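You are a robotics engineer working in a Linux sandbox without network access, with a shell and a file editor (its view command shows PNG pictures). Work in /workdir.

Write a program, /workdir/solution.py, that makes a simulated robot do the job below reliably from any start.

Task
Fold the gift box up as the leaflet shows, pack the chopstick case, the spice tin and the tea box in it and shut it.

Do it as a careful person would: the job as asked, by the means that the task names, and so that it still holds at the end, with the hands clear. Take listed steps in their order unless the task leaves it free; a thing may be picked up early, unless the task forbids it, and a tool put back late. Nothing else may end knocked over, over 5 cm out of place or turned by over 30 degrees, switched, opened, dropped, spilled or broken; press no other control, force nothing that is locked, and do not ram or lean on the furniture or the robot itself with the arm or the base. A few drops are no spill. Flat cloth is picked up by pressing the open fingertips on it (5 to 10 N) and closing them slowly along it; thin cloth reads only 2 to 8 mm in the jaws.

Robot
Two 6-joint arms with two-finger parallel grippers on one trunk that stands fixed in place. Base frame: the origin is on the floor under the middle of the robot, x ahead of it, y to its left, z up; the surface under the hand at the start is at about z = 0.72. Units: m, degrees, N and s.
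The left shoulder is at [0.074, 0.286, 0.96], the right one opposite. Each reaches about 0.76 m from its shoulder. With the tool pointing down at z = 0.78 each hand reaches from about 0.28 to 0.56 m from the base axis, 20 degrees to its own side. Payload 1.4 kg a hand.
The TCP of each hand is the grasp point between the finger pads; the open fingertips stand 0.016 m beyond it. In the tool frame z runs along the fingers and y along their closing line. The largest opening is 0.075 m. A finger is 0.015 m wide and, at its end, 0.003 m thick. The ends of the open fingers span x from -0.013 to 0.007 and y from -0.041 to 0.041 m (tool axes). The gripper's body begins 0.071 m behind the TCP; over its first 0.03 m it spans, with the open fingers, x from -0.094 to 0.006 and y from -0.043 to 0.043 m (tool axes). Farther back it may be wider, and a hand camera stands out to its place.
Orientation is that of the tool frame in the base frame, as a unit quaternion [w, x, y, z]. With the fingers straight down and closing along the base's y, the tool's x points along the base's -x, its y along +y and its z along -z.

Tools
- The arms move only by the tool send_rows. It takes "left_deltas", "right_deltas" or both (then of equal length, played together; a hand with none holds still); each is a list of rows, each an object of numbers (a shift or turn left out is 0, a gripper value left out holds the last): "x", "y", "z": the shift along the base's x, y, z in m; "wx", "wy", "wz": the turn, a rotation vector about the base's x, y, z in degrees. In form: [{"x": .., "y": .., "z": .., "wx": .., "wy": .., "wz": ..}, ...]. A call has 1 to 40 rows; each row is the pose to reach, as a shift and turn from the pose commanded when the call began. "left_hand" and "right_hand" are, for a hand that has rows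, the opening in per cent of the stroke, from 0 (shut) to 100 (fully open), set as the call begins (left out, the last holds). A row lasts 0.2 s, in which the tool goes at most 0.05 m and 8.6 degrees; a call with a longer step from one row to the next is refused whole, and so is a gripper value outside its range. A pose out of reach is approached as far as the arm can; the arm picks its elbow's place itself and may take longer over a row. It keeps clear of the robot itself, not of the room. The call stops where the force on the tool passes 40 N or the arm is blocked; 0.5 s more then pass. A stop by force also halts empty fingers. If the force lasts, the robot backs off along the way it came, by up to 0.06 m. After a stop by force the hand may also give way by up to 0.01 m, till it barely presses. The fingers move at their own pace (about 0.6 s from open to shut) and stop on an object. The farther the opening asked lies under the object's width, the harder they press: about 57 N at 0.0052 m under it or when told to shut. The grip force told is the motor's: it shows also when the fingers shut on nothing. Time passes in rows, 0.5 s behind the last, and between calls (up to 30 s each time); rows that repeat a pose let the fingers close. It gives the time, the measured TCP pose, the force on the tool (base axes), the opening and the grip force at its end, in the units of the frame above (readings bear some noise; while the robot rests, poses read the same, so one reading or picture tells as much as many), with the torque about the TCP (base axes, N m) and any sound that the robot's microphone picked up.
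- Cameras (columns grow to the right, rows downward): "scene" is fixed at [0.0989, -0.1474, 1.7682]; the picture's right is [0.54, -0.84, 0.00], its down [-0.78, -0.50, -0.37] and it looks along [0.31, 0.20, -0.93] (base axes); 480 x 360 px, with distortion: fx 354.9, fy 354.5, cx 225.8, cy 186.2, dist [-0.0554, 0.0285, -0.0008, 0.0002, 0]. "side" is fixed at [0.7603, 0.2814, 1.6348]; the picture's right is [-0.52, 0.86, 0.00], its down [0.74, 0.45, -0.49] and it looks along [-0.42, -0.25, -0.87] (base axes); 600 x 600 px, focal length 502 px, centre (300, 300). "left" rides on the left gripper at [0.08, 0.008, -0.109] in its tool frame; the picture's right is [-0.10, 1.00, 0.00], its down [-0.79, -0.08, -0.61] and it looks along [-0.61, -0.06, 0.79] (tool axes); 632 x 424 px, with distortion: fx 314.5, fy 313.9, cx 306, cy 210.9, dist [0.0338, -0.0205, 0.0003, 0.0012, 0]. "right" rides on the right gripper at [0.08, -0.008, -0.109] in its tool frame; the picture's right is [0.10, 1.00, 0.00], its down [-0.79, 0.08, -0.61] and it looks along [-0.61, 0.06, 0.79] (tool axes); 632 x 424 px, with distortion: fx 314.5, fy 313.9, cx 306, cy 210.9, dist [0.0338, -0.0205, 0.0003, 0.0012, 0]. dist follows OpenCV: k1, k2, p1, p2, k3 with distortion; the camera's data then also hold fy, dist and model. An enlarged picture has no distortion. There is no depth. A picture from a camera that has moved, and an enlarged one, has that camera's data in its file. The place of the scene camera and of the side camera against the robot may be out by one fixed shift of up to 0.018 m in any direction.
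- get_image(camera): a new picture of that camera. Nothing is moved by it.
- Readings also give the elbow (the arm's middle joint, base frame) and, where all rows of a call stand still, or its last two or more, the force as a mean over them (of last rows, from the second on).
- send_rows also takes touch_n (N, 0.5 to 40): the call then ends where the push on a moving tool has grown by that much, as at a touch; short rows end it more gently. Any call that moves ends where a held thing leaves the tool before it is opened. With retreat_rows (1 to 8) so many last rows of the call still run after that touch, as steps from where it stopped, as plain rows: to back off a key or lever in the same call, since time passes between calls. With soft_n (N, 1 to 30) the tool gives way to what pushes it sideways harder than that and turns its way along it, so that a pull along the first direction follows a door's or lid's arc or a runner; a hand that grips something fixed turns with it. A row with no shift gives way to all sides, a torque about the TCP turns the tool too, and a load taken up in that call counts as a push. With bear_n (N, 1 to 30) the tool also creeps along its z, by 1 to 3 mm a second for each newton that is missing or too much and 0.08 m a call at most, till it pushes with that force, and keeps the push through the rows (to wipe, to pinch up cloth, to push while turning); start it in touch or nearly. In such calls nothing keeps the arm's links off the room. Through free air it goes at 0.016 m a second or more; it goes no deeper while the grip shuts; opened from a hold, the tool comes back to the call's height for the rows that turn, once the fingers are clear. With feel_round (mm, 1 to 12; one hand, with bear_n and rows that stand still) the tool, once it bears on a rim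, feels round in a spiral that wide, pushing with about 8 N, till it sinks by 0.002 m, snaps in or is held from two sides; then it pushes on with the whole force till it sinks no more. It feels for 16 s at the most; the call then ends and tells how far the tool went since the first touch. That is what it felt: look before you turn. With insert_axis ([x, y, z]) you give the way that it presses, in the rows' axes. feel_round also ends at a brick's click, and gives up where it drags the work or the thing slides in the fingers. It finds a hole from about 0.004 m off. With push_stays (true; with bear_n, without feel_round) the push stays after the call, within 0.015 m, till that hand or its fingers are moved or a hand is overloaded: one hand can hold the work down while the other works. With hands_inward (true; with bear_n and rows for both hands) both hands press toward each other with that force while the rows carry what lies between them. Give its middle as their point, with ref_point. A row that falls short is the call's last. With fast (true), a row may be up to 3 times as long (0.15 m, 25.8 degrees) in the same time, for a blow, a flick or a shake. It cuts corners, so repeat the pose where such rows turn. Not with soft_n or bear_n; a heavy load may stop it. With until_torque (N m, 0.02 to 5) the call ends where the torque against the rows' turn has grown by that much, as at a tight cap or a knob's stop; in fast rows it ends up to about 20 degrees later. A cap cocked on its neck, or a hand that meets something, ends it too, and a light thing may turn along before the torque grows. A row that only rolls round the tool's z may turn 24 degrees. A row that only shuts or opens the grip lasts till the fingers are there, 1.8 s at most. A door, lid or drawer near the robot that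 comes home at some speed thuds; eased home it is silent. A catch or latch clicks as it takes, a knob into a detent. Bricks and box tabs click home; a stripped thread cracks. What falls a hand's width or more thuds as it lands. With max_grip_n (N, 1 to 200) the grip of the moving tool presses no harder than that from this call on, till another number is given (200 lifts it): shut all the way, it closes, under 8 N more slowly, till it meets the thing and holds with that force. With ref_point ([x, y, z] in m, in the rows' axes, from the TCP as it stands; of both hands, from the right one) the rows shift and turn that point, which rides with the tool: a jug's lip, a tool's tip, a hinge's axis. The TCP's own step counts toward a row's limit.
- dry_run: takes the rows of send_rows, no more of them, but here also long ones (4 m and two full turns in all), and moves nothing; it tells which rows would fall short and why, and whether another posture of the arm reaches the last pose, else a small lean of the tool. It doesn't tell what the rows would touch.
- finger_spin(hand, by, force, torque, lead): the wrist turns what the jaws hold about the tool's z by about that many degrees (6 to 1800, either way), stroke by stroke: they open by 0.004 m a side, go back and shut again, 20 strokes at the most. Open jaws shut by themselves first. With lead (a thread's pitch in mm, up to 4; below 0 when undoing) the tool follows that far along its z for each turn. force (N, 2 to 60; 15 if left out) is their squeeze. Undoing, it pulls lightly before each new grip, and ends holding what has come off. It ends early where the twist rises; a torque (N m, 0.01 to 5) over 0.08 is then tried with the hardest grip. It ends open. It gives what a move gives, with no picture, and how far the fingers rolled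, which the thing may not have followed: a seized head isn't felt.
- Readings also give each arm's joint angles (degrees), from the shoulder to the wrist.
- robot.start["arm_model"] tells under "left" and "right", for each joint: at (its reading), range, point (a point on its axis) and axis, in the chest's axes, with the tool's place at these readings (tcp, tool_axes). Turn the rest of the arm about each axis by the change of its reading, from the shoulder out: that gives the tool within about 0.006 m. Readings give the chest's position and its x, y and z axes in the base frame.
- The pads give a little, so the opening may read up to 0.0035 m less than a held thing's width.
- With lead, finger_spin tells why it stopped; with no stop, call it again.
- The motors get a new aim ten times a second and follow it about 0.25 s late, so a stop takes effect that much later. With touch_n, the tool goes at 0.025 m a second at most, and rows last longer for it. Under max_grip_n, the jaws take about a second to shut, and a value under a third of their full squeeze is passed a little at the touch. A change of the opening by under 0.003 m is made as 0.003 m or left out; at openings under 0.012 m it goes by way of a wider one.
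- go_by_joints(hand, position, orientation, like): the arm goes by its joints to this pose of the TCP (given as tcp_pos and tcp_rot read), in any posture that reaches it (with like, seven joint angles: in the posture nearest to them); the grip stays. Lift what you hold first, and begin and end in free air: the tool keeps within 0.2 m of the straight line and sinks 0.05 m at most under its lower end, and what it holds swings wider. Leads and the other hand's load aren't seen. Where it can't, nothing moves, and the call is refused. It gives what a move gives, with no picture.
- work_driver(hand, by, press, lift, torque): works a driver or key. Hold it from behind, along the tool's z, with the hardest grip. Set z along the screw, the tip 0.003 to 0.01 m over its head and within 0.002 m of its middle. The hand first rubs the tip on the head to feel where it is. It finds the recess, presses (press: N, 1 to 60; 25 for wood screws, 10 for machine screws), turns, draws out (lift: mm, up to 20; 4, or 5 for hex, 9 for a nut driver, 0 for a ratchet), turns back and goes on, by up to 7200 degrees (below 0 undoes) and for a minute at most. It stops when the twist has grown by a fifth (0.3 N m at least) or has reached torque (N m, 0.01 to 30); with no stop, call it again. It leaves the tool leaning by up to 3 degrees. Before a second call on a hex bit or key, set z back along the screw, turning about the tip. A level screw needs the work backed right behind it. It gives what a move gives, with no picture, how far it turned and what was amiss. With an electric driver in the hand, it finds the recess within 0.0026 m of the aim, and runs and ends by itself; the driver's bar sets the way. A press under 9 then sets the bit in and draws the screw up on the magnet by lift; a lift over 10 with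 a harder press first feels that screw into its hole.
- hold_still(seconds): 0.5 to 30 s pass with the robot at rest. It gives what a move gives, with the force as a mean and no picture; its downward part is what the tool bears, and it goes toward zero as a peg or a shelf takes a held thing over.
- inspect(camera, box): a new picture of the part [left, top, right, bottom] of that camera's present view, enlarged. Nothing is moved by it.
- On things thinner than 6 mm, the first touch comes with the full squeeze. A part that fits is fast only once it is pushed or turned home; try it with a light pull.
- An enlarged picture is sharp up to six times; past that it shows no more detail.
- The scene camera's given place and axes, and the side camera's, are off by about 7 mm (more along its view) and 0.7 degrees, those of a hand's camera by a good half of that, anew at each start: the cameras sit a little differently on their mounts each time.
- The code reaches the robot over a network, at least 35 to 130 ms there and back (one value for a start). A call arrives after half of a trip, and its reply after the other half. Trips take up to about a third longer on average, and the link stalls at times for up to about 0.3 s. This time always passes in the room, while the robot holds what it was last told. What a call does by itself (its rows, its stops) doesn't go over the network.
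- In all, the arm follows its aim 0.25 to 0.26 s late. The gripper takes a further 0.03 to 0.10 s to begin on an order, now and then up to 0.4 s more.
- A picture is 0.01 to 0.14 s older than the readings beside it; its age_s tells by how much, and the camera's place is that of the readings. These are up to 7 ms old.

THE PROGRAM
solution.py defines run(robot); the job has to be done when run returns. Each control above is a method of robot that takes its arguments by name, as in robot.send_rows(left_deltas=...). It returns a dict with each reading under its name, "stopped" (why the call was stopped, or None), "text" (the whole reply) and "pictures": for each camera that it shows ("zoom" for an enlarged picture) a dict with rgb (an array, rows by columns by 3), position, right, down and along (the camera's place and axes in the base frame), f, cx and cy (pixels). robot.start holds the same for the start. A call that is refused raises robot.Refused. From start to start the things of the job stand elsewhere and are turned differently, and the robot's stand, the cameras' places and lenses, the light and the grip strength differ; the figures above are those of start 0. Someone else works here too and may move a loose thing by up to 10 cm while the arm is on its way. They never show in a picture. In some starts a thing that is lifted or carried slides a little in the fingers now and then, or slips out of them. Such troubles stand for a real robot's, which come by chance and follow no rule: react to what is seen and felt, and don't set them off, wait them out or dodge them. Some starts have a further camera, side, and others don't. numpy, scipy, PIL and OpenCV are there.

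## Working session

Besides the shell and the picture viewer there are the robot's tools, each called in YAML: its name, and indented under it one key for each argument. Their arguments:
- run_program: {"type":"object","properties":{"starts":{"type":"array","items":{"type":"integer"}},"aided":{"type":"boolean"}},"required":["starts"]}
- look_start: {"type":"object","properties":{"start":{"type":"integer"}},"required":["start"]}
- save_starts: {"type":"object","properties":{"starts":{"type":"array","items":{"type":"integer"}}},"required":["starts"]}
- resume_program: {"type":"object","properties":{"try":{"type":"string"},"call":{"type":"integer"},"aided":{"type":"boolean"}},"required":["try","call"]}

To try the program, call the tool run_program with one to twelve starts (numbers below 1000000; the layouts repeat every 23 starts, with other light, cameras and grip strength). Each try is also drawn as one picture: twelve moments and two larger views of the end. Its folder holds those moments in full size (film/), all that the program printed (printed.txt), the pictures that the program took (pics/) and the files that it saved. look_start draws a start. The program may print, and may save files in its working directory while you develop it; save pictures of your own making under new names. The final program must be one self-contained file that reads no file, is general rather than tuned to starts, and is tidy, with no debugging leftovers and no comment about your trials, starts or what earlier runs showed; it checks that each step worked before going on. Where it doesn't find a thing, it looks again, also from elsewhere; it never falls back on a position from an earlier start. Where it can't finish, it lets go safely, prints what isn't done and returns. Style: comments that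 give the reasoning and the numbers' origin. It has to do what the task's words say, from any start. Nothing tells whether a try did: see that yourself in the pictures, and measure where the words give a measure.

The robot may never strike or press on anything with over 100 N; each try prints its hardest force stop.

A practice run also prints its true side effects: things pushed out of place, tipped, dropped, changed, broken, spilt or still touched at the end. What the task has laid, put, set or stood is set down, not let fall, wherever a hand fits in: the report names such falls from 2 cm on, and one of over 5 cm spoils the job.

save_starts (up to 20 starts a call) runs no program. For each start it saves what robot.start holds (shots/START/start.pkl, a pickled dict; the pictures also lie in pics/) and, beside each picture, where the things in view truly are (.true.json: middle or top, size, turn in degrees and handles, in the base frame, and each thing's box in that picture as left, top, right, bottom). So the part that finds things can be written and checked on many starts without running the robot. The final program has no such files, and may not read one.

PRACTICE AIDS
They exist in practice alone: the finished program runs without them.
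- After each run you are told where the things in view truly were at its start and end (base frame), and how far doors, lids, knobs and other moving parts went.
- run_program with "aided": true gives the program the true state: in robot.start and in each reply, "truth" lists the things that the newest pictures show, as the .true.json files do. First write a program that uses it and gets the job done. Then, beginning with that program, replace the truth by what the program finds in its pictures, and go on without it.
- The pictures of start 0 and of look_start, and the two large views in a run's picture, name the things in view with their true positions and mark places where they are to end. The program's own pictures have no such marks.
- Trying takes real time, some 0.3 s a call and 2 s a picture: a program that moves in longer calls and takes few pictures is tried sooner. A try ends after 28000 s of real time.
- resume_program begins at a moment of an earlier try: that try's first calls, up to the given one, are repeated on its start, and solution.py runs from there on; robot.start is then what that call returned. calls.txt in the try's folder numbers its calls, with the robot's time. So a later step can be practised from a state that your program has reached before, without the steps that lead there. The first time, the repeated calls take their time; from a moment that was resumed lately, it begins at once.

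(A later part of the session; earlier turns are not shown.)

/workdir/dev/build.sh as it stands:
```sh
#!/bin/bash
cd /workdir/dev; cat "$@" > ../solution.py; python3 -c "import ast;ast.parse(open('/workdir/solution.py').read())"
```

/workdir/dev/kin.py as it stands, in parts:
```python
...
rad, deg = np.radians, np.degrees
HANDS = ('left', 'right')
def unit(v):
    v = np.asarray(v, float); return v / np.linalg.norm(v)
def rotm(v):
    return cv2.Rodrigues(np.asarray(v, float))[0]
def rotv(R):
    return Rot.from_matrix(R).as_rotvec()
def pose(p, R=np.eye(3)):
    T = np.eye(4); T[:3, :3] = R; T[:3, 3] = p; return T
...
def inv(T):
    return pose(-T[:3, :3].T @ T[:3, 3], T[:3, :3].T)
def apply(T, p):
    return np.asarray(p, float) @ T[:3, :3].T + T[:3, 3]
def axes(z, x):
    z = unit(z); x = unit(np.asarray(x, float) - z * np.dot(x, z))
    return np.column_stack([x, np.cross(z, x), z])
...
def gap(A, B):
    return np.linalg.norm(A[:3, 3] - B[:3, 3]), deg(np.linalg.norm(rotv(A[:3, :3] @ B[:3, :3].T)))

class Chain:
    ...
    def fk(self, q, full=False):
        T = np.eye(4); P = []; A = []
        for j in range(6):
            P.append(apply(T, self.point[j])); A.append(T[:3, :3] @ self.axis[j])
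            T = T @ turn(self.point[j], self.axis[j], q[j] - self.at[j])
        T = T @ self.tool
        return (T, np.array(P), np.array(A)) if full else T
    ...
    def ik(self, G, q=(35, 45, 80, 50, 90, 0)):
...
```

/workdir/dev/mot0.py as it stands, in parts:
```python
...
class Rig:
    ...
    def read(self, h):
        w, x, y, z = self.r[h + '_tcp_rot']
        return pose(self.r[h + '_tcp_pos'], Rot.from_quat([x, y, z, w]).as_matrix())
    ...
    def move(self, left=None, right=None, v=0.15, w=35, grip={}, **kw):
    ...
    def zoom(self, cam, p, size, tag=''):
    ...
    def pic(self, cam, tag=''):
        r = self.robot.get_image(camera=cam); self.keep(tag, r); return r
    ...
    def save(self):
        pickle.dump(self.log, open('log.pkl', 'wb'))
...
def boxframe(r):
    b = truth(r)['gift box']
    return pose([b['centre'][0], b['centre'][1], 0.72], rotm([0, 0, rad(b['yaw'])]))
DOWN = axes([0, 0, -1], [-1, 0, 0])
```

run_program:
  starts: [4]
  aided: true

```text
start 4: the program ran to its end; ended at 51 s after 48 calls; force stops 0; side effects: gift box is still touched; picture: runs/004_start4/film.png
truly, at the start (base frame, m): gift box middle [0.332, 0.069, 0.721], turned -90.0 degrees; chopstick case middle [0.431, 0.337, 0.728], turned 170.0 degrees; gift box inside top [0.336, 0.069, 0.722], turned -90.0 degrees; spice tin middle [0.288, -0.252, 0.729], turned 9.0 degrees; tea box middle [0.471, -0.228, 0.729], turned 17.0 degrees; gift box right inner wall middle [0.332, -0.119, 0.721], turned to 0.0 degrees (shut 90.0, open 0.0); gift box right wall top middle [0.332, -0.087, 0.721], turned to 0.0 degrees (shut 90.0, open 0.0); gift box right outer wall middle [0.332, -0.053, 0.721], turned to -0.0 degrees (shut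 90.0, open 0.0); gift box left outer wall middle [0.333, 0.191, 0.721], turned to -0.0 degrees (shut 90.0, open 0.0); gift box left back ear middle [0.418, 0.182, 0.721], turned to 0.0 degrees (shut 90.0, open 0.0); gift box back wall middle [0.419, 0.068, 0.721], turned to -0.0 degrees (shut 90.0, open 0.0); gift box right front ear middle [0.247, -0.044, 0.721], turned to -0.0 degrees (shut 90.0, open 0.0); gift box left wall top middle [0.333, 0.224, 0.721], turned to 0.0 degrees (shut 90.0, open 0.0); gift box right back ear middle [0.417, -0.045, 0.721], turned to 0.0 degrees (shut 90.0, open 0.0); gift box left front ear middle [0.247, 0.182, 0.721], turned to -0.0 degrees (shut 90.0, open 0.0); gift box front wall middle [0.246, 0.069, 0.721], turned to 0.0 degrees (shut 90.0, open 0.0)
truly, at the end (base frame, m): gift box middle [0.332, 0.069, 0.721], turned -90.0 degrees; chopstick case middle [0.431, 0.337, 0.728], turned 170.0 degrees; gift box inside top [0.336, 0.069, 0.722], turned -90.0 degrees; spice tin middle [0.288, -0.252, 0.729], turned 9.0 degrees; tea box middle [0.471, -0.228, 0.729], turned 17.0 degrees; gift box front wall middle [0.246, 0.069, 0.721], turned to 0.0 degrees (shut 90.0, open 0.0); gift box back wall middle [0.419, 0.068, 0.721], turned to -0.0 degrees (shut 90.0, open 0.0); gift box right outer wall middle [0.332, -0.053, 0.721], turned to 0.0 degrees (shut 90.0, open 0.0); gift box right front ear middle [0.247, -0.044, 0.721], turned to 0.0 degrees (shut 90.0, open 0.0); gift box right back ear middle [0.417, -0.045, 0.721], turned to 0.0 degrees (shut 90.0, open 0.0); gift box right wall top middle [0.332, -0.087, 0.721], turned to 0.0 degrees (shut 90.0, open 0.0); gift box left outer wall middle [0.333, 0.191, 0.721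], turned to -0.0 degrees (shut 90.0, open 0.0); gift box left front ear middle [0.247, 0.182, 0.721], turned to -0.0 degrees (shut 90.0, open 0.0); gift box right inner wall middle [0.332, -0.119, 0.721], turned to 0.0 degrees (shut 90.0, open 0.0); gift box left back ear middle [0.418, 0.182, 0.721], turned to 0.0 degrees (shut 90.0, open 0.0); gift box lid middle [0.505, 0.068, 0.721], turned to 0.0 degrees (shut 90.0, open 0.0)
truly, parts that move: gift box right inner wall turns from 90 (shut) to 0 (open) degrees: 0 at the start, 0 to 0 on the way, 0 at the end; gift box right wall top turns from 90 (shut) to 0 (open) degrees: 0 at the start, 0 to 0 on the way, 0 at the end; gift box right outer wall turns from 90 (shut) to 0 (open) degrees: -0 at the start, -0 to -0 on the way, 0 at the end; gift box left outer wall turns from 90 (shut) to 0 (open) degrees: -0 at the start, -0 to -0 on the way, -0 at the end; gift box left back ear turns from 90 (shut) to 0 (open) degrees: 0 at the start, 0 to 0 on the way, 0 at the end; gift box back wall turns from 90 (shut) to 0 (open) degrees: -0 at the start, -0 to -0 on the way, -0 at the end; gift box right front ear turns from 90 (shut) to 0 (open) degrees: -0 at the start, -0 to -0 on the way, 0 at the end; gift box left wall top turns from 90 (shut) to 0 (open) degrees: 0 at the start, 0 to 0 on the way, 0 at the end
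: -90.0}, {'name': 'spice tin', 'centre': [0.288, -0.252, 0.729], 'size': [0.07, 0.044, 0.018], 'yaw': 9.0, 'tilt': 0, 'foot_top_z': [0.72, 0.738]}, {'name': 'tea box', 'centre': [0.471, -0.228, 0.729], 'size': [0.08, 0.046, 0.018], 'yaw': 17.0, 'tilt': 0, 'foot_top_z': [0.72, 0.738]}, {'name': 'gift box front wall', 'centre': [0.246, 0.069, 0.721], 'moves': 'turns', 'axis': [0.0, 1.0, 0.0], 'pivot': [0.276, 0.069, 0.721], 'now': 0.0, 'shut_open': [90.0, 0.0]}, {'name': 'gift box back wall', 'centre': [0.419, 0.068, 0.721], 'moves': 'turns', 'axis': [0.0, -1.0, 0.0], 'pivot': [0.388, 0.068, 0.721], 'now': -0.0, 'shut_open': [90.0, 0.0]}, {'name': 'gift box right outer wall', 'centre': [0.332, -0.053, 0.721], 'moves': 'turns', 'axis': [-1.0, 0.0, 0.0], 'pivot': [0.332, -0.022, 0.721], 'now': 0.0, 'shut_open': [90.0, 0.0]}, {'name': 'gift box right front ear', 'centre': [0.247, -0.044, 0.721], 'handles': [[0.25, -0.063, 0.721]], 'moves': 'turns', 'axis': [-1.0, 0.0, 0.0], 'pivot': [0.245, -0.019, 0.721], 'now': 0.0, 'shut_open': [90.0, 0.0]}, {'name': 'gift box right back ear', 'centre': [0.417, -0.045, 0.721], 'handles': [[0.413, -0.064, 0.721]], 'moves': 'turns', 'axis': [-1.0, 0.0, 0.0], 'pivot': [0.42, -0.02, 0.721], 'now': 0.0, 'shut_open': [90.0, 0.0]}, {'name': 'gift box right wall top', 'centre': [0.332, -0.087, 0.721], 'moves': 'turns', 'axis': [-1.0, 0.0, 0.0], 'pivot': [0.332, -0.084, 0.721], 'now': 0.0, 'shut_open': [90.0, 0.0]}, {'name': 'gift box left outer wall', 'centre': [0.333, 0.191, 0.721], 'moves': 'turns', 'axis': [1.0, 0.0, 0.0], 'pivot': [0.333, 0.159, 0.721], 'now': -0.0, 'shut_open': [90.0, 0.0]}, {'name': 'gift box left front ear', 'centre': [0.247, 0.182, 0.721], 'handles': [[0.251, 0.201, 0.721]], 'moves': 'turns', 'axis': [1.0, 0.0, 0.0], 'pivot':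 [0.245, 0.157, 0.721], 'now': -0.0, 'shut_open': [90.0, 0.0]}, {'name': 'gift box right inner wall', 'centre': [0.332, -0.119, 0.721], 'handles': [[0.332, -0.142, 0.721]], 'moves': 'turns', 'axis': [-1.0, 0.0, 0.0], 'pivot': [0.332, -0.089, 0.721], 'now': 0.0, 'shut_open': [90.0, 0.0]}, {'name': 'gift box left back ear', 'centre': [0.418, 0.182, 0.721], 'handles': [[0.414, 0.201, 0.721]], 'moves': 'turns', 'axis': [1.0, 0.0, 0.0], 'pivot': [0.42, 0.157, 0.721], 'now': 0.0, 'shut_open': [90.0, 0.0]}, {'name': 'gift box lid', 'centre': [0.505, 0.068, 0.721], 'moves': 'turns', 'axis': [0.0, -1.0, 0.0], 'pivot': [0.45, 0.068, 0.721], 'now': 0.0, 'shut_open': [90.0, 0.0]}], 'pictures': {}}
```

```bash
cd /workdir; cut -c1-260 runs/004_start4/printed.txt | grep -v '^left\|^right\|^chest'; python3 -c "
import pickle,numpy as np,cv2
from PIL import Image
L=pickle.load(open('runs/004_start4/log.pkl','rb'))
ims=[cv2.resize(l['pic']['rgb'],(632,440)) for l in L]
ims=[ims[i] for i in (0,2,4,6,3,7,9,11,13)]
Image.fromarray((255*(np.vstack([np.hstack(ims[r*3:r*3+3]) for r in range(3)])/255)**.7).astype('u1')).save('dev/t.png')
"
```

```text
 l p [249.6 348.6 902.1] err [-0.4 -1.4  2.1] [-0.   0.7  0.8] F [4.3, 0.3, 1.5] q [-12.  -4. 126.  58.  90. -11.]
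 r p [ 300.4 -247.3  899.1] err [ 0.4  2.7 -0.9] [ 0.1  0.9 -0.5] F [4.4, 1.3, 0.8] q [ 10.   8. 115.  58.  90.  11.]
 r p [ 555.5 -248.3 1098.1] err [ -4.5   1.7 -21.9] [0.5 4.5 0.2] F [-4.8, -0.3, -0.9] q [  9.   5. 131. -58.  99.  -2.]
 r p [ 555.4 -248.2 1112.8] err [-4.6  1.8 -7.2] [0.5 1.3 0.1] F [-5.1, -0.1, 0.1] q [  9.   5. 131. -61.  99.  -2.]
 r p [ 560.5 -248.3 1127.8] err [0.5 1.7 7.8] [-2.2 -0.6 -0.9] F [1.0, 1.1, 2.8] q [  1.  12. 131. -70.  92.  87.]
 r p [300.1 -51.5 882.1] err [ 0.1 -1.5  2.1] [ 1.3 -0.6  1.5] F [-3.8, -3.2, -1.2] q [41. 25. 96. 57. 89. 40.]
 r p [301.7 -47.1 809.6] err [1.7 2.9 9.6] [ 1.  -0.4 -2.5] F [0.9, -0.7, 1.6] q [46. 35. 99. 45. 90.  3.]
 r p [302.7 -47.1 769.7] err [2.7 2.9 9.7] [ 1.2 -0.2 -2.6] F [1.0, -0.7, 2.6] q [ 50.  38. 104.  36.  90. -37.]
 r p [351.4  35.6 786.7] err [1.4 5.6 6.7] [ 1.9 -1.1  2.6] F [-6.2, -5.5, 1.0] q [49. 56. 65. 56. 90.  1.]
 r p [416.4   4.4 788.2] err [-3.6  4.4  8.2] [ 1.1 -0.4 -2.1] F [-7.2, -7.1, 1.5] q [ 44.  61.  57.  61.  90. -44.]
 r p [247.9  43.6 771.2] err [-2.1 -6.4 -8.8] [-1.4  1.7  2.4] F [4.6, 6.1, -2.0] q [56. 46. 89. 46. 89. 53.]
dn r p [248.3  45.9 769.9] err [-1.7 -4.1 -8.1] [-0.8  1.3  0.5] F [4.6, 4.4, -1.2] q [56. 46. 90. 45. 90. 56.]
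dn r p [249.   46.7 769.5] err [-1.  -3.3 -6.5] [-0.6  1.1  0.5] F [3.4, 5.0, -1.0] q [56. 46. 90. 45. 90. 56.]
dn r p [249.6  47.6 769.1] err [-0.4 -2.4 -4.9] [-0.3  0.9  0.5] F [3.6, 4.8, -2.0] q [56. 46. 90. 45. 90. 56.]
dn r p [250.   48.6 769.1] err [ 0.  -1.4 -2.9] [-0.2  0.8  0.3] F [3.9, 3.9, 0.1] q [56. 46. 90. 44. 90. 56.]
dn r p [250.1  49.  768. ] err [ 0.1 -1.  -2. ] [0.  0.6 0.2] F [2.2, 2.8, -1.1] q [56. 46. 90. 44. 90. 56.]
dn r p [250.7  49.8 767.5] err [ 0.7 -0.2 -0.5] [0.2 0.5 0.3] F [1.7, 3.3, 0.4] q [56. 46. 90. 44. 90. 56.]
dn r p [251.5  50.6 767.3] err [1.5 0.6 1.3] [0.3 0.5 0.3] F [3.3, 2.8, 0.6] q [56. 46. 90. 44. 90. 56.]
dn r p [251.9  51.  767. ] err [1.9 1.  3. ] [0.6 0.2 0.3] F [1.9, 1.7, -0.5] q [56. 46. 91. 43. 90. 56.]
up r p [252.   51.  766.8] err [2.  1.  0.8] [0.6 0.2 0.3] F [1.9, 2.0, 0.5] q [56. 46. 91. 43. 90. 56.]
up r p [251.9  50.9 767. ] err [ 1.9  0.9 -1. ] [0.6 0.2 0.3] F [2.8, 2.7, -0.2] q [56. 46. 91. 43. 90. 56.]
up r p [251.8  50.7 767.1] err [ 1.8  0.7 -2.9] [0.5 0.2 0.3] F [1.7, 2.4, -0.9] q [56. 46. 91. 43. 90. 56.]
up r p [251.7  50.6 767.3] err [ 1.7  0.6 -4.7] [0.5 0.2 0.3] F [2.2, 3.3, -0.6] q [56. 46. 91. 43. 90. 56.]
up r p [251.4  50.5 767.5] err [ 1.4  0.5 -6.5] [0.3 0.5 0.3] F [2.4, 4.0, -2.1] q [56. 46. 91. 43. 90. 56.]
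up r p [250.7  49.5 767.6] err [ 0.7 -0.5 -8.4] [0.2 0.5 0.3] F [2.4, 3.7, -1.4] q [56. 46. 91. 44. 90. 56.]
up r p [250.1  48.4 767.9] err [  0.1  -1.6 -10.1] [-0.1  0.7  0.3] F [2.7, 2.4, -2.4] q [56. 46. 91. 44. 90. 56.]
up r p [249.4  47.1 768.1] err [ -0.6  -2.9 -11.9] [-0.5  0.9  0.3] F [2.0, 2.6, -1.7] q [56. 46. 91. 44. 90. 56.]
 r p [326.5  55.2 766.3] err [-3.5  5.2  6.3] [ 1.5 -0.5 -1.9] F [-6.1, -6.6, 2.4] q [52. 59. 66. 54. 90.  9.]
   ! stopped in row 13 (right hand): the force on the tool changed by as much as was asked; the commanded pose now lies on the row's line, as far along as the tool got ["stopped in row 13 (right hand): the force on the tool changed by as much as was asked; the
touch r p [325.7  54.3 739. ] err [-4.3  4.3 29. ] [ 0.9 -0.  -0.1] F [0.5, 0.6, 2.2] q [52. 62. 66. 51. 90.  7.]
time_s: 46.6
stopped in row 13 (right hand): the force on the tool changed by as much as was asked; the commanded pose now lies on the row's line, as far along as the tool got
still r p [325.7  54.3 739.1] err [-4.3  4.3 29.1] [ 0.9 -0.  -0.1] F [0.4, 0.5, 2.4] q [52. 62. 66. 51. 90.  7.]
bear r p [325.8  54.4 738.9] err [-4.2  4.4 28.9] [ 0.9 -0.1 -0.1] F [-0.2, -0.2, 3.2] q [52. 62. 66. 51. 90.  7.]
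bear r p [325.5  54.4 737.8] err [-4.5  4.4 27.8] [ 0.9 -0.1 -0.2] F [-2.8, -4.0, 5.1] q [52. 62. 66. 51. 90.  7.]
up r p [325.4  53.8 739.6] err [-4.6  3.8 -0.4] [ 0.7  0.1 -0.1] F [0.0, 0.0, 1.6] q [52. 62. 66. 52. 90.  7.]
{'stopped': None, 'text': "right hand would fall short: row 1, 2 (row 1: the arm can't take that pose from this posture; short by 0.021 m and 0.0 degrees; no clear posture reaches the last pose from here)", 'right hand would fall short': "row 1, 2 (row 1: the 
```

View /workdir/dev/t.png

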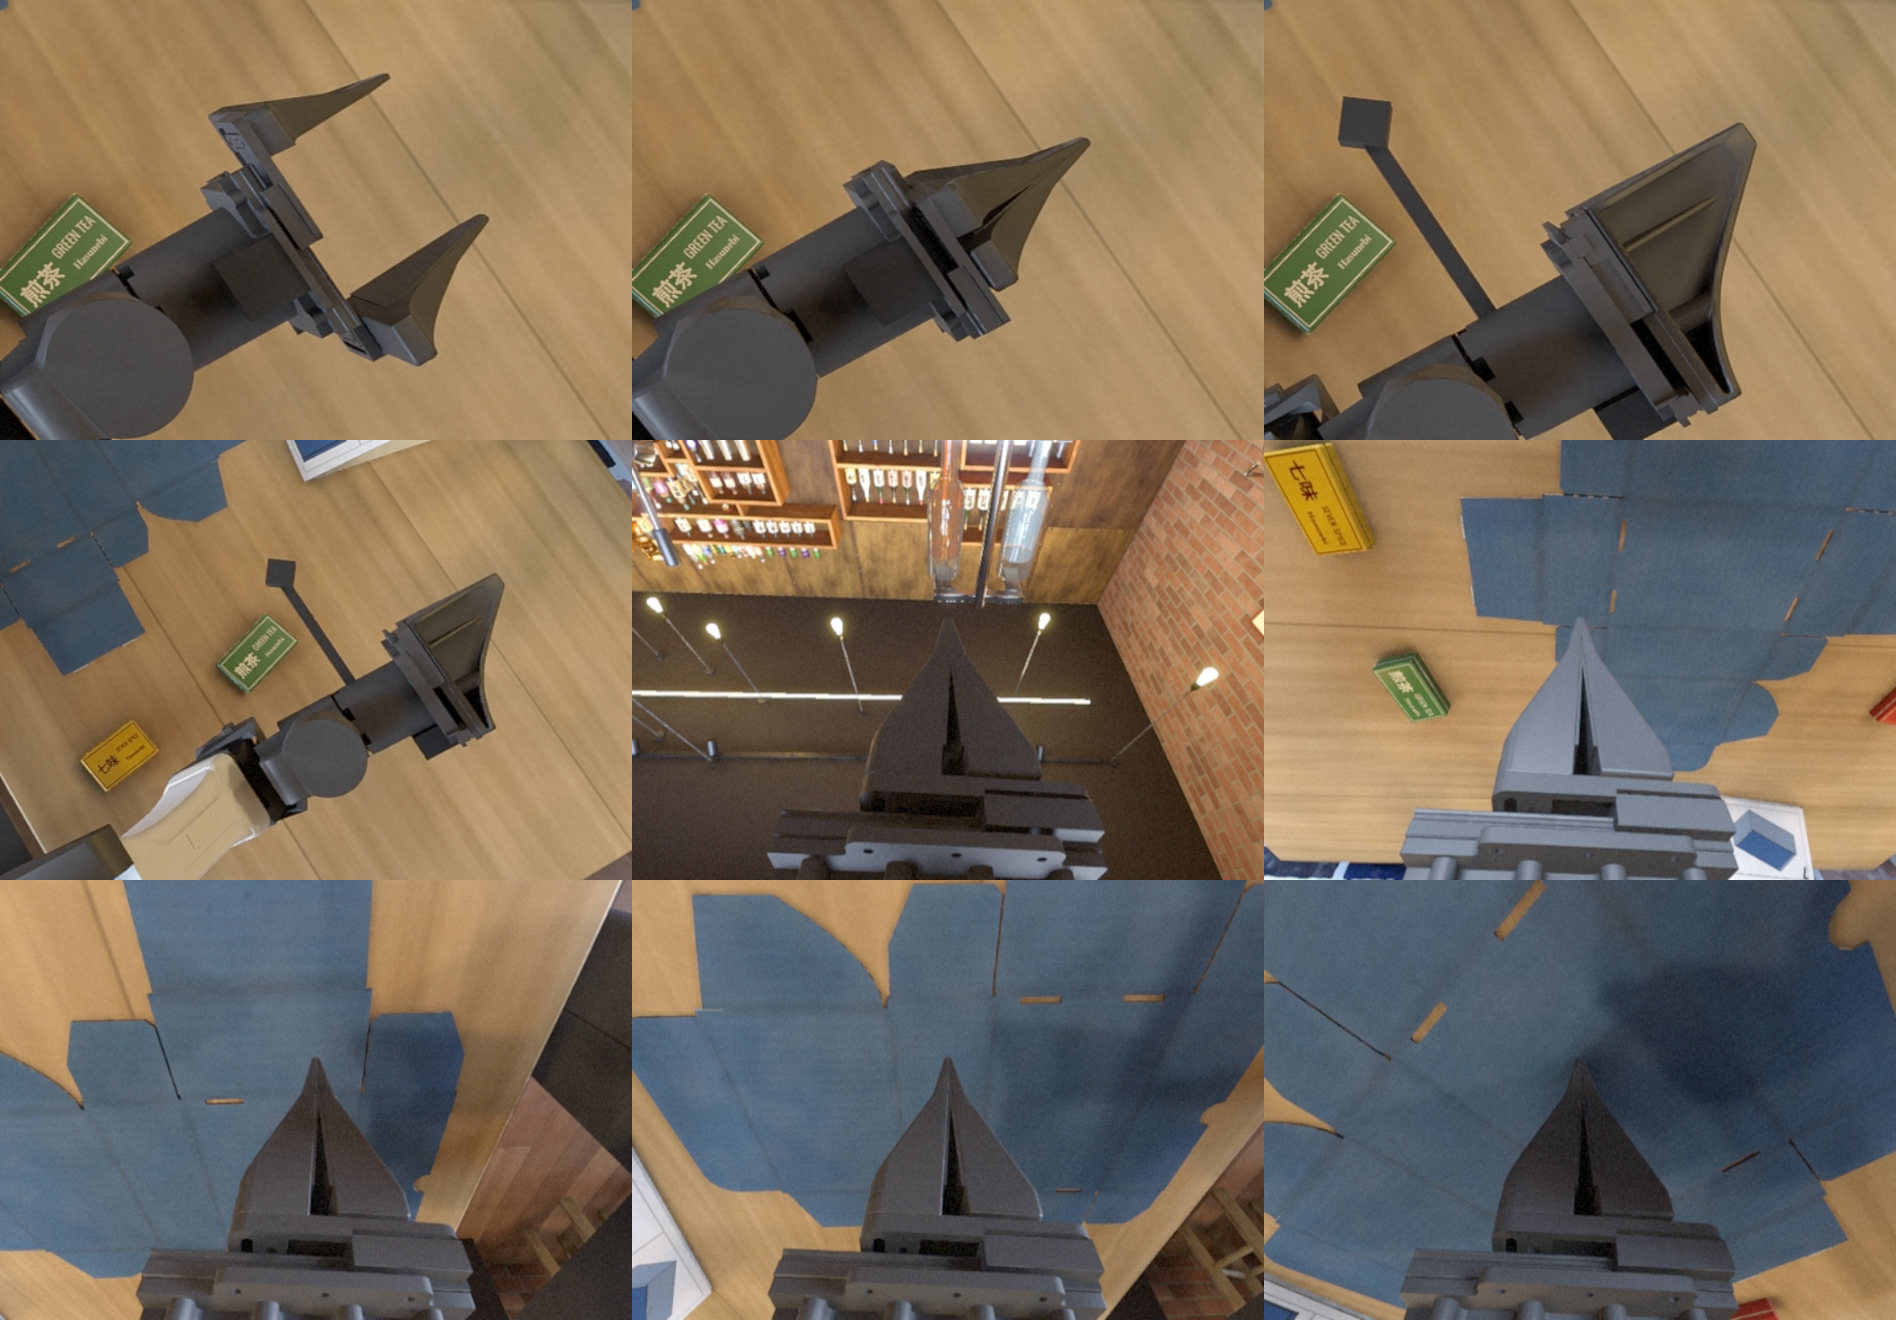

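```bash
cd /workdir; cat >> dev/mot0.py <<'E'
import builtins
def print(*a):
    with open('out.txt', 'a') as f: builtins.print(*a, file=f)
E
cat > dev/e2.py <<'E'
def run(robot):
    g = Rig(robot); B = boxframe(robot.start); rng = np.random.default_rng(1)
    park = {'left': pose([.25, .35, .9], DOWN), 'right': pose([.25, -.35, .9], DOWN)}
    g.move(**park, grip={'left': 0, 'right': 0})
    fr = []
    for h, s in (('left', 1), ('right', -1)):
        ch = Chain(robot.start, h); n = 0
        while n < 20:
            p = np.array([rng.uniform(.27, .48), rng.uniform(-.1, .15) * s, rng.uniform(.80, .9)])
            z = unit([rng.uniform(-.3, .8), -s * rng.uniform(-.3, .9), -1]); a = rad(rng.uniform(-20, 130))
            G = pose(p, axes(z, [-np.cos(a), s * np.sin(a), 0]))
            q, e = ch.ik(G)
            cam = apply(G, [.08, 0, -.109]); d = G[:3, :3] @ [-.4, 0, .9]
            hit = cam + d * (.72 - cam[2]) / d[2]
            if e > 1e-3 or min((q - ch.range[:, 0]).min(), (ch.range[:, 1] - q).min()) < 10 or q[2] < 35 or d[2] > -.5 or np.linalg.norm(hit - apply(B, [0, .05, 0])) > .15: continue
            n += 1
            g.move(**{h: G}, v=.2, w=40)
            # small joint-space steps
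            for k in range(2):
                dq = rng.choice([-1, 1], 6) * np.array([3.5, 3.5, 3.5, 7, 7, 7]) * (1 if k == 0 else 0) if k == 0 else -dq
                q0 = g.q(h); N = int(rng.choice([3, 6, 12]))
                g.move(**{h: [ch.fk(q + dq * (i + 1) / N) for i in range(N)]}, v=.24, w=42); q = q + dq
                q1 = g.q(h)
                if n % 5 == 0: g.r = robot.hold_still(seconds=3)
                fr.append(dict(h=h, qc=q, dq=dq, N=N, q0=q0, q=q1, q2=g.q(h), T=g.read(h)))
            g.pic(h, h)
        g.move(**{h: park[h]})
    g.zoom('scene', apply(B, [0, .08, 0]), .5, 'scene')
    pickle.dump((fr, robot.start['arm_model'], robot.start['chest position'], robot.start['truth']), open('fr.pkl', 'wb'))
    g.save()
E
dev/build.sh kin.py mot0.py e2.py
```

```text
(no output)
```

run_program:
  starts: [4,13]
  aided: true

```text
start 4: the program ran to its end; ended at 326 s after 180 calls; force stops 0; side effects: none; picture: runs/005_start4/film.png
truly, at the start (base frame, m): gift box middle [0.332, 0.069, 0.721], turned -90.0 degrees; chopstick case middle [0.431, 0.337, 0.728], turned 170.0 degrees; gift box inside top [0.336, 0.069, 0.722], turned -90.0 degrees; spice tin middle [0.288, -0.252, 0.729], turned 9.0 degrees; tea box middle [0.471, -0.228, 0.729], turned 17.0 degrees; gift box right inner wall middle [0.332, -0.119, 0.721], turned to 0.0 degrees (shut 90.0, open 0.0); gift box right wall top middle [0.332, -0.087, 0.721], turned to 0.0 degrees (shut 90.0, open 0.0); gift box right outer wall middle [0.332, -0.053, 0.721], turned to -0.0 degrees (shut 90.0, open 0.0); gift box left outer wall middle [0.333, 0.191, 0.721], turned to -0.0 degrees (shut 90.0, open 0.0); gift box left back ear middle [0.418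, 0.182, 0.721], turned to 0.0 degrees (shut 90.0, open 0.0); gift box back wall middle [0.419, 0.068, 0.721], turned to -0.0 degrees (shut 90.0, open 0.0); gift box right front ear middle [0.247, -0.044, 0.721], turned to -0.0 degrees (shut 90.0, open 0.0); gift box left wall top middle [0.333, 0.224, 0.721], turned to 0.0 degrees (shut 90.0, open 0.0); gift box right back ear middle [0.417, -0.045, 0.721], turned to 0.0 degrees (shut 90.0, open 0.0); gift box left front ear middle [0.247, 0.182, 0.721], turned to -0.0 degrees (shut 90.0, open 0.0); gift box front wall middle [0.246, 0.069, 0.721], turned to 0.0 degrees (shut 90.0, open 0.0)
truly, at the end (base frame, m): gift box middle [0.332, 0.069, 0.721], turned -90.0 degrees; chopstick case middle [0.431, 0.337, 0.728], turned 170.0 degrees; gift box inside top [0.336, 0.069, 0.722], turned -90.0 degrees; spice tin middle [0.288, -0.252, 0.729], turned 9.0 degrees; tea box middle [0.471, -0.228, 0.729], turned 17.0 degrees; gift box left inner wall middle [0.333, 0.257, 0.721], turned to 0.0 degrees (shut 90.0, open 0.0); gift box left wall top middle [0.333, 0.224, 0.721], turned to 0.0 degrees (shut 90.0, open 0.0); gift box left front ear middle [0.247, 0.182, 0.721], turned to -0.0 degrees (shut 90.0, open 0.0); gift box left outer wall middle [0.333, 0.191, 0.721], turned to -0.0 degrees (shut 90.0, open 0.0); gift box left back ear middle [0.418, 0.182, 0.721], turned to 0.0 degrees (shut 90.0, open 0.0); gift box right inner wall middle [0.332, -0.119, 0.721], turned to 0.0 degrees (shut 90.0, open 0.0); gift box right wall top middle [0.332, -0.087, 0.721], turned to 0.0 degrees (shut 90.0, open 0.0); gift box front wall middle [0.246, 0.069, 0.721], turned to 0.0 degrees (shut 90.0, open 0.0); gift box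 right outer wall middle [0.332, -0.053, 0.721], turned to -0.0 degrees (shut 90.0, open 0.0); gift box right front ear middle [0.247, -0.044, 0.721], turned to -0.0 degrees (shut 90.0, open 0.0); gift box left lid wing middle [0.507, 0.174, 0.721], turned to 0.0 degrees (shut 90.0, open 0.0)
truly, parts that move: gift box right inner wall turns from 90 (shut) to 0 (open) degrees: 0 at the start, 0 to 0 on the way, 0 at the end; gift box right wall top turns from 90 (shut) to 0 (open) degrees: 0 at the start, 0 to 0 on the way, 0 at the end; gift box right outer wall turns from 90 (shut) to 0 (open) degrees: -0 at the start, -0 to -0 on the way, -0 at the end; gift box left outer wall turns from 90 (shut) to 0 (open) degrees: -0 at the start, -0 to -0 on the way, -0 at the end; gift box left back ear turns from 90 (shut) to 0 (open) degrees: 0 at the start, 0 to 0 on the way, 0 at the end; gift box back wall turns from 90 (shut) to 0 (open) degrees: -0 at the start, -0 to -0 on the way, -0 at the end; gift box right front ear turns from 90 (shut) to 0 (open) degrees: -0 at the start, -0 to -0 on the way, -0 at the end; gift box left wall top turns from 90 (shut) to 0 (open) degrees: 0 at the start, 0 to 0 on the way, 0 at the end

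start 13: the program ran to its end; ended at 322 s after 180 calls; force stops 0; side effects: none; picture: runs/005_start13/film.png
truly, at the start (base frame, m): gift box middle [0.473, 0.07, 0.721], turned 106.0 degrees; chopstick case middle [0.357, 0.334, 0.728], turned -50.0 degrees; gift box inside top [0.469, 0.069, 0.722], turned 106.0 degrees; spice tin middle [0.283, -0.224, 0.729], turned -137.0 degrees; tea box middle [0.487, -0.273, 0.729], turned -11.0 degrees; gift box right back ear middle [0.359, 0.155, 0.721], turned to 0.0 degrees (shut 90.0, open 0.0); gift box right wall top middle [0.429, 0.219, 0.721], turned to 0.0 degrees (shut 90.0, open 0.0); gift box right outer wall middle [0.439, 0.187, 0.721], turned to -0.0 degrees (shut 90.0, open 0.0); gift box right inner wall middle [0.42, 0.251, 0.721], turned to 0.0 degrees (shut 90.0, open 0.0); gift box right lid wing middle [0.276, 0.123, 0.721], turned to 0.0 degrees (shut 90.0, open 0.0); gift box back wall middle [0.389, 0.046, 0.721], turned to -0.0 degrees (shut 90.0, open 0.0); gift box lid middle [0.307, 0.022, 0.721], turned to -0.0 degrees (shut 90.0, open 0.0); gift box right front ear middle [0.523, 0.203, 0.721], turned to -0.0 degrees (shut 90.0, open 0.0); gift box left lid wing middle [0.335, -0.08, 0.721], turned to 0.0 degrees (shut 90.0, open 0.0); gift box tuck flap middle [0.227, -0.001, 0.721], turned to -0.0 degrees (shut 90.0, open 0.0); gift box front wall middle [0.556, 0.095, 0.721], turned to 0.0 degrees (shut 90.0, open 0.0)
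truly, at the end (base frame, m): gift box middle [0.473, 0.07, 0.721], turned 106.0 degrees; chopstick case middle [0.357, 0.334, 0.728], turned -50.0 degrees; gift box inside top [0.469, 0.069, 0.722], turned 106.0 degrees; spice tin middle [0.283, -0.224, 0.729], turned -137.0 degrees; tea box middle [0.487, -0.273, 0.729], turned -11.0 degrees; gift box right inner wall middle [0.42, 0.251, 0.721], turned to 0.0 degrees (shut 90.0, open 0.0); gift box right back ear middle [0.359, 0.155, 0.721], turned to 0.0 degrees (shut 90.0, open 0.0); gift box right wall top middle [0.429, 0.219, 0.721], turned to 0.0 degrees (shut 90.0, open 0.0); gift box right lid wing middle [0.276, 0.123, 0.721], turned to 0.0 degrees (shut 90.0, open 0.0); gift box right outer wall middle [0.439, 0.187, 0.721], turned to -0.0 degrees (shut 90.0, open 0.0); gift box left lid wing middle [0.335, -0.08, 0.721], turned to 0.0 degrees (shut 90.0, open 0.0); gift box right front ear middle [0.523, 0.203, 0.721], turned to -0.0 degrees (shut 90.0, open 0.0); gift box lid middle [0.307, 0.022, 0.721], turned to -0.0 degrees (shut 90.0, open 0.0); gift box back wall middle [0.389, 0.046, 0.721], turned to -0.0 degrees (shut 90.0, open 0.0); gift box left back ear middle [0.423, -0.062, 0.721], turned to 0.0 degrees (shut 90.0, open 0.0); gift box tuck flap middle [0.227, -0.001, 0.721], turned to -0.0 degrees (shut 90.0, open 0.0)
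truly, parts that move: gift box right back ear turns from 90 (shut) to 0 (open) degrees: 0 at the start, 0 to 0 on the way, 0 at the end; gift box right wall top turns from 90 (shut) to 0 (open) degrees: 0 at the start, 0 to 0 on the way, 0 at the end; gift box right outer wall turns from 90 (shut) to 0 (open) degrees: -0 at the start, -0 to -0 on the way, -0 at the end; gift box right inner wall turns from 90 (shut) to 0 (open) degrees: 0 at the start, 0 to 0 on the way, 0 at the end; gift box right lid wing turns from 90 (shut) to 0 (open) degrees: 0 at the start, 0 to 0 on the way, 0 at the end; gift box back wall turns from 90 (shut) to 0 (open) degrees: -0 at the start, -0 to -0 on the way, -0 at the end; gift box lid turns from 90 (shut) to 0 (open) degrees: -0 at the start, -0 to -0 on the way, -0 at the end; gift box right front ear turns from 90 (shut) to 0 (open) degrees: -0 at the start, -0 to -0 on the way, -0 at the end
```

```bash
cd /workdir; cat runs/005_start4/out.txt | head -5; cat > dev/a2.py <<'E'
import sys; sys.path.insert(0,'dev')
from kin import *
np.set_printoptions(precision=2, suppress=True, linewidth=200)
for s in (4,13):
    fr,am,cp,tr=pickle.load(open(f'runs/005_start{s}/fr.pkl','rb'))
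    for h in HANDS:
        ch=Chain({'arm_model':am,'chest position':cp},h)
        F=[f for f in fr if f['h']==h]
        e=np.array([f['qc']-f['q'] for f in F]);sg=np.sign([f['dq'] for f in F]);N=np.array([f['N'] for f in F])
        print(s,h,'creep',np.abs([f['q2']-f['q'] for f in F]).max(0),'fk err',np.max([gap(ch.fk(f['q2']),f['T']) for f in F],0)*[1e3,1])
        for j in range(6):
            print('  j',j,'+',np.array([e[sg[:,j]>0,j].mean(),e[sg[:,j]>0,j].std()]),'-',np.array([e[sg[:,j]<0,j].mean(),e[sg[:,j]<0,j].std()]),'byN',np.array([(e*sg)[N==n,j].mean() for n in (3,6,12)]))
E
python3 dev/a2.py
```

```text
4 left creep [0.1 0.1 0.1 0.5 0.5 0.6] fk err [1.06 0.17]
  j 0 + [0.32 0.09] - [-0.43  0.08] byN [0.3  0.4  0.41]
  j 1 + [1.12 0.29] - [-1.51  0.28] byN [1.33 1.42 1.2 ]
  j 2 + [0.74 0.36] - [-1.17  0.33] byN [0.89 1.14 0.83]
  j 3 + [1.24 0.23] - [-1.32  0.36] byN [1.45 1.32 1.09]
  j 4 + [1.03 0.19] - [-1.07  0.21] byN [1.16 1.01 1.  ]
  j 5 + [1.13 0.19] - [-1.18  0.21] byN [1.39 1.09 1.02]
4 right creep [0.1 0.1 0.3 0.5 0.5 0.5] fk err [0.67 0.19]
  j 0 + [0.46 0.11] - [-0.39  0.11] byN [0.3  0.46 0.48]
  j 1 + [1.24 0.22] - [-1.64  0.2 ] byN [1.47 1.48 1.39]
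  j 2 + [0.83 0.25] - [-1.19  0.21] byN [1.02 1.03 0.99]
  j 3 + [0.93 0.21] - [-1.01  0.28] byN [1.11 0.89 0.94]
  j 4 + [1.06 0.2 ] - [-1.05  0.28] byN [1.22 1.05 0.96]
  j 5 + [1.03 0.15] - [-1.02  0.16] byN [1.16 1.05 0.91]
13 left creep [0.1 0.1 0.2 0.4 0.6 0.5] fk err [0.89 0.21]
  j 0 + [0.44 0.12] - [-0.4   0.13] byN [0.37 0.39 0.48]
  j 1 + [1.14 0.23] - [-1.51  0.32] byN [1.25 1.38 1.32]
  j 2 + [0.88 0.41] - [-0.94  0.37] byN [1.07 0.87 0.85]
  j 3 + [0.76 0.32] - [-1.09  0.44] byN [1.26 0.89 0.75]
  j 4 + [1.27 0.2 ] - [-1.19  0.19] byN [1.37 1.22 1.16]
  j 5 + [1.18 0.21] - [-1.17  0.23] byN [1.45 1.15 1.03]
13 right creep [0.1 0.2 0.2 0.6 0.6 0.8] fk err [0.81 0.25]
  j 0 + [0.26 0.18] - [-0.4   0.16] byN [0.28 0.33 0.41]
  j 1 + [1.13 0.2 ] - [-1.77  0.24] byN [1.44 1.5  1.39]
  j 2 + [0.93 0.29] - [-0.93  0.44] byN [0.82 1.05 0.97]
  j 3 + [1.09 0.33] - [-1.29  0.31] byN [1.29 1.11 1.1 ]
  j 4 + [1.2  0.23] - [-1.36  0.36] byN [1.49 1.1  1.11]
  j 5 + [1.07 0.18] - [-1.1   0.26] byN [1.24 0.95 0.95]cat: runs/005_start4/out.txt: No such file or directory
```

```bash
cd /workdir; cat > dev/vis0.py <<'E'

from scipy import ndimage
HALF = [(0, -107), (5, -108.2), (9, -111.7), (11, -117.6), (88.4, -117.6), (88.4, -115.8), (116, -114), (140, -100.3), (140, -63), (137, -58.7), (88.4, -58.5), (88.4, -56), (152.7, -56), (152.7, -53.7),
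        (157.6, -53.7), (218, -50.5), (218, 50.5), (157.6, 53.7), (152.7, 53.7), (152.7, 56), (88.4, 56), (88.4, 58.5), (137, 58.7), (140, 63), (140, 100.3), (116, 114), (88.4, 115.8), (88.4, 117.9), (82.6, 117.9),
        (82.6, 119.5), (95, 122.3), (103, 126), (110, 131), (118, 139), (125, 148), (131, 157), (136, 166), (136, 203), (82.6, 222), (82.6, 227.6), (80, 227.6), (79, 265), (77.6, 272), (73.7, 277.7), (68, 281.6), (61, 283), (0, 283)]
OUTLINE = np.array(HALF + [(-x, y) for x, y in HALF[-2:0:-1]]) / 1e3
def outline_samples(step=0.004):
    P = []; N = []
    for a, b in zip(OUTLINE, np.roll(OUTLINE, -1, 0)):
        L = np.linalg.norm(b - a); t = (b - a) / L
        if L < 0.005: continue
        n = max(1, int(L / step))
        for i in range(n):
            p = a + t * L * (i + .5) / n
            if abs(p[0]) < .143 and .05 < abs(p[1]) < .062: continue
            P.append([*p, 0.0016]); N.append([t[1], -t[0], 0])
    return np.array(P), np.array(N)
class View:
    def __init__(self, pic):
        self.rgb = pic['rgb']; self.h, self.w = self.rgb.shape[:2]
        U, _, V = np.linalg.svd(np.column_stack([pic['right'], pic['down'], pic['along']]))
        self.T = pose(pic['position'], U @ V)
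        self.f = np.array([pic['f'], pic.get('fy', pic['f'])]); self.c = np.array([pic['cx'], pic['cy']]) - 0.5
        self.dist = np.asarray(pic.get('dist', np.zeros(5)), float)
        im = cv2.GaussianBlur(self.rgb.astype('f4'), (0, 0), 0.8)
        self.blue = (im[..., 2] - im[..., 0]) / (im[..., 2] + im[..., 0] + 8)
        self.red = im[..., 0] - 0.5 * im[..., 2]
    def project(self, P, T=None):
        X = apply(inv(self.T if T is None else T), P); z = np.maximum(X[..., 2], 1e-3)
        x = X[..., 0] / z; y = X[..., 1] / z; r = np.minimum(x * x + y * y, 2); k1, k2, p1, p2, _ = self.dist
        k = 1 + k1 * r + k2 * r * r
        return np.stack([x * k + 2 * p1 * x * y + p2 * (r + 2 * x * x), y * k + p1 * (r + 2 * y * y) + 2 * p2 * x * y], -1) * self.f + self.c
    def rays(self, uv):
        K = np.array([[self.f[0], 0, self.c[0]], [0, self.f[1], self.c[1]], [0, 0, 1]])
        n = cv2.undistortPoints(np.asarray(uv, float).reshape(-1, 1, 2), K, self.dist).reshape(-1, 2)
        return np.c_[n, np.ones(len(n))]
    def at(self, im, uv, fill=0):
        return ndimage.map_coordinates(im, [uv[..., 1], uv[..., 0]], order=1, cval=fill)
    def find_edges(self, uv, n, reach):
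        s = np.arange(-reach - 3, reach + 3.1, 0.5); line = uv[:, None] + s[None, :, None] * n[:, None]
        b = self.at(self.blue, line); r = self.at(self.red, line)
        ok = (b[:, :-12] > 0.08) & (b[:, 12:] < -0.15)
        g = r[:, 7:-5] - r[:, 5:-7]; s = s[6:-6]
        score = g * ok * (1 - 0.5 * (s / reach) ** 2)
        i = np.clip(score.argmax(1), 1, len(s) - 2); k = np.arange(len(i))
        a, m, c = g[k, i - 1], g[k, i], g[k, i + 1]
        return s[i] + 0.5 * np.clip((a - c) / np.minimum(2 * (a - 2 * m + c), -1e-6), -1, 1), score.max(1) > 1
def fit_flat(v, T, reaches=(50, 40, 25, 15, 8, 4, 3, 3)):
    """T: camera in box frame"""
    P0, N = outline_samples()
    for reach in reaches:
        P = P0.copy(); P[:, 2] = np.where(((T[:3, 3] - P) * N).sum(1) > 0, 0.0008, .0016)
        uv = v.project(P, T); t = v.project(P + np.cross([0, 0, 1], N) * 1e-3, T) - uv
        n = t[:, ::-1] * [1, -1] / (np.linalg.norm(t, axis=1)[:, None] + 1e-9)
        n *= np.sign((n * (v.project(P + N * 1e-3, T) - uv)).sum(1))[:, None]
        d, ok = v.find_edges(uv, n, reach)
        step = lambda x: T @ pose(x[:3], rotm(x[3:]))
        J = np.stack([((v.project(P, step(e * 1e-5)) - uv) * n).sum(1) / 1e-5 for e in np.eye(6)], 1)
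        x = np.zeros(6); sg = max(reach / 4, 0.7)
        for _ in range(8):
            w = ok / (1 + ((d - J @ x) / sg) ** 2) ** (1 if reach > 20 else 2) / sg ** 2
            H = J.T @ (J * w[:, None]) + np.diag([1 / .005 ** 2] * 3 + [1 / .03 ** 2] * 3)
            x = np.linalg.solve(H, J.T @ (w * d))
        T = step(x)
    res = d - J @ x
    return T, res, ok, np.linalg.inv(H), (v.project(P + N * 1e-3, T) - v.project(P, T)), n
E
cat > dev/a3.py <<'E'
exec(open('dev/kin.py').read()+open('dev/vis0.py').read())
from PIL import Image
np.set_printoptions(precision=1, suppress=True, linewidth=200)
ims=[];out={};allres=[]
for s,c,yaw in ((4,(.3323,.0687),-90.15),(13,(.4727,.0703),106.25)):
    B=pose([*c,.72],rotm([0,0,rad(yaw)]))
    L=pickle.load(open(f'runs/005_start{s}/log.pkl','rb'))
    fr,am,cp,tr=pickle.load(open(f'runs/005_start{s}/fr.pkl','rb'))
    for i,l in enumerate(L[:-1]):
        h=l['tag'];v=View(l['pic'])
        T,res,ok,C,dn,n=fit_flat(v,inv(B)@v.T)
        good=ok&(abs(res)<1.5)
        allres.append(np.where(ok,res/(dn*n).sum(1),np.nan))
        D=B@T@inv(v.T);p=np.array(l['r'][h+'_tcp_pos'])
        if i%4==0: print(s,h,good.sum(),ok.sum(),'%.2f'%res[good].std(),'dp',(apply(D,p)-p)*1e3,'rot',deg(rotv(D[:3,:3])),np.sqrt(np.diag(C))[:3]*1e3)
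        out.setdefault((s,h),[]).append(dict(T=B@T,Tr=v.T,C=C,f=fr[2*i+1],n=good.sum(),r=l['r']))
        if i%14==0:
            im=v.rgb.copy()
            for u,g in zip(v.project(outline_samples()[0],T),good): cv2.circle(im,tuple(np.clip(u,-9,999).round().astype(int).tolist()),1,(0,255,0) if g else (255,0,0),-1)
            ims.append(im)
pickle.dump(out,open('dev/cal.pkl','wb'))
P,N=outline_samples();m=np.nanmedian(allres,0)
print(' '.join('(%d,%d)%.1f'%(p[0]*1e3,p[1]*1e3,r) for p,r in zip(P,m) if abs(r)>.3))
Image.fromarray(np.vstack([np.hstack(ims[r*3:r*3+3]) for r in range(2)])).save('dev/t.png')
E
python3 dev/a3.py 2>&1 | grep -v Warn
```

```text
4 left 181 183 0.39 dp [-11.4  -4.1  19.9] rot [-4.4 -4.1 -0.4] [0.9 1.1 0.3]
4 left 150 152 0.30 dp [16.1 -3.7 -0.4] rot [-4.5 -4.1  0.5] [0.6 0.4 0.4]
4 left 172 174 0.37 dp [-4.   8.9 11.2] rot [-2.9 -5.8  0.4] [0.7 0.3 0.2]
4 left 223 224 0.45 dp [-15.   -8.8  12.6] rot [-5.1 -2.  -0.1] [0.4 0.4 0.3]
4 left 154 154 0.33 dp [ -2.  -13.3  12.7] rot [-5.7 -3.   0.2] [1.5 0.7 0.3]
4 right 128 129 0.28 dp [  4.5 -10.5  -5.2] rot [ 0.4  3.1 -2.3] [0.3 0.6 0.3]
4 right 173 182 0.35 dp [  4.8 -14.9  -7.2] rot [-0.7  3.8 -3. ] [1.3 0.7 0.3]
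4 right 189 194 0.38 dp [  0.8 -10.4   1.7] rot [-0.9  2.2 -3.6] [0.8 0.5 0.3]
4 right 184 184 0.38 dp [  5.9 -10.    0.3] rot [-1.6  1.8 -4.3] [0.5 0.4 0.2]
4 right 165 165 0.30 dp [  5.6 -11.9  -4.1] rot [-1.6  3.1 -3.6] [1.1 0.4 0.4]
13 left 151 156 0.28 dp [ 5.7 -1.9 -4.5] rot [ 1.  -0.8 -2.2] [0.3 0.3 0.2]
13 left 139 144 0.32 dp [-0.1 -7.  -7.6] rot [-1.4 -1.6 -1.5] [0.9 0.6 0.3]
13 left 177 183 0.44 dp [ 4.5 -4.2 -3.2] rot [-0.3 -2.4 -1.2] [0.3 0.3 0.2]
13 left 139 140 0.34 dp [ 6.7 -3.  -8.9] rot [ 1.1 -0.8 -2.2] [0.6 0.4 0.6]
13 left 163 165 0.31 dp [ 3.9 -1.7 -5.3] rot [ 0.6 -1.7 -1.9] [0.6 0.5 0.3]
13 right 221 221 0.40 dp [  4.7 -14.6   3.7] rot [-0.1  5.1 -3.4] [0.4 0.4 0.3]
13 right 233 234 0.35 dp [  0.7 -18.9 -11.2] rot [-0.9  4.4 -1.7] [0.6 0.4 0.2]
13 right 193 193 0.42 dp [ -3.1 -14.    1.3] rot [-0.6  3.3 -3.1] [0.6 0.4 0.3]
13 right 188 191 0.37 dp [  5.2 -17.1  -2.4] rot [-0.2  4.1 -3.1] [0.4 0.5 0.2]
13 right 182 182 0.27 dp [ -1.7 -15.9  -1.3] rot [-0.3  4.3 -3.2] [0.8 0.6 0.2]
(146,-56)0.7 (150,-56)0.6 (218,-48)-0.4 (218,-44)-0.3 (218,-36)0.4 (218,-20)0.4 (218,4)-0.4 (218,8)-0.3 (218,12)-0.3 (218,44)-0.3 (218,48)-0.4 (163,53)-0.3 (150,56)0.5 (146,56)0.6 (118,112)-0.3 (85,117)-0.4 (84,119)-1.0 (104,127)-0.5 (108,129)-0.6 (112,133)-0.6 (115,137)-0.7 (119,141)-0.5 (123,145)-0.6 (79,229)-1.4 (79,233)-1.3 (79,237)-1.2 (79,242)-0.9 (79,246)-0.8 (79,250)-0.5 (79,254)-0.4 (79,258)-0.5 (79,262)-0.7 (78,268)-1.2 (75,274)-1.8 (70,279)-1.8 (64,282)-1.0 (58,283)-0.5 (-58,283)-0.3 (-64,282)-0.9 (-70,279)-2.0 (-75,274)-2.0 (-78,268)-1.1 (-79,262)-1.0 (-79,258)-0.7 (-79,254)-0.7 (-79,250)-0.9 (-79,246)-0.9 (-79,242)-1.1 (-79,237)-1.2 (-79,233)-1.3 (-79,229)-1.4 (-126,150)-0.4 (-123,145)-0.5 (-119,141)-0.6 (-115,137)-0.6 (-112,133)-0.7 (-108,129)-0.6 (-104,127)-0.6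 (-84,119)-0.5 (-85,117)-0.5 (-122,110)-0.3 (-126,108)-0.3 (-134,103)-0.3 (-146,56)0.4 (-159,53)-0.5 (-163,53)-0.3 (-175,52)-0.3 (-218,48)-0.4 (-218,20)0.4 (-218,-12)-0.3 (-218,-48)-0.3 (-150,-56)0.5 (-146,-56)0.7 (-86,-117)-0.4
```

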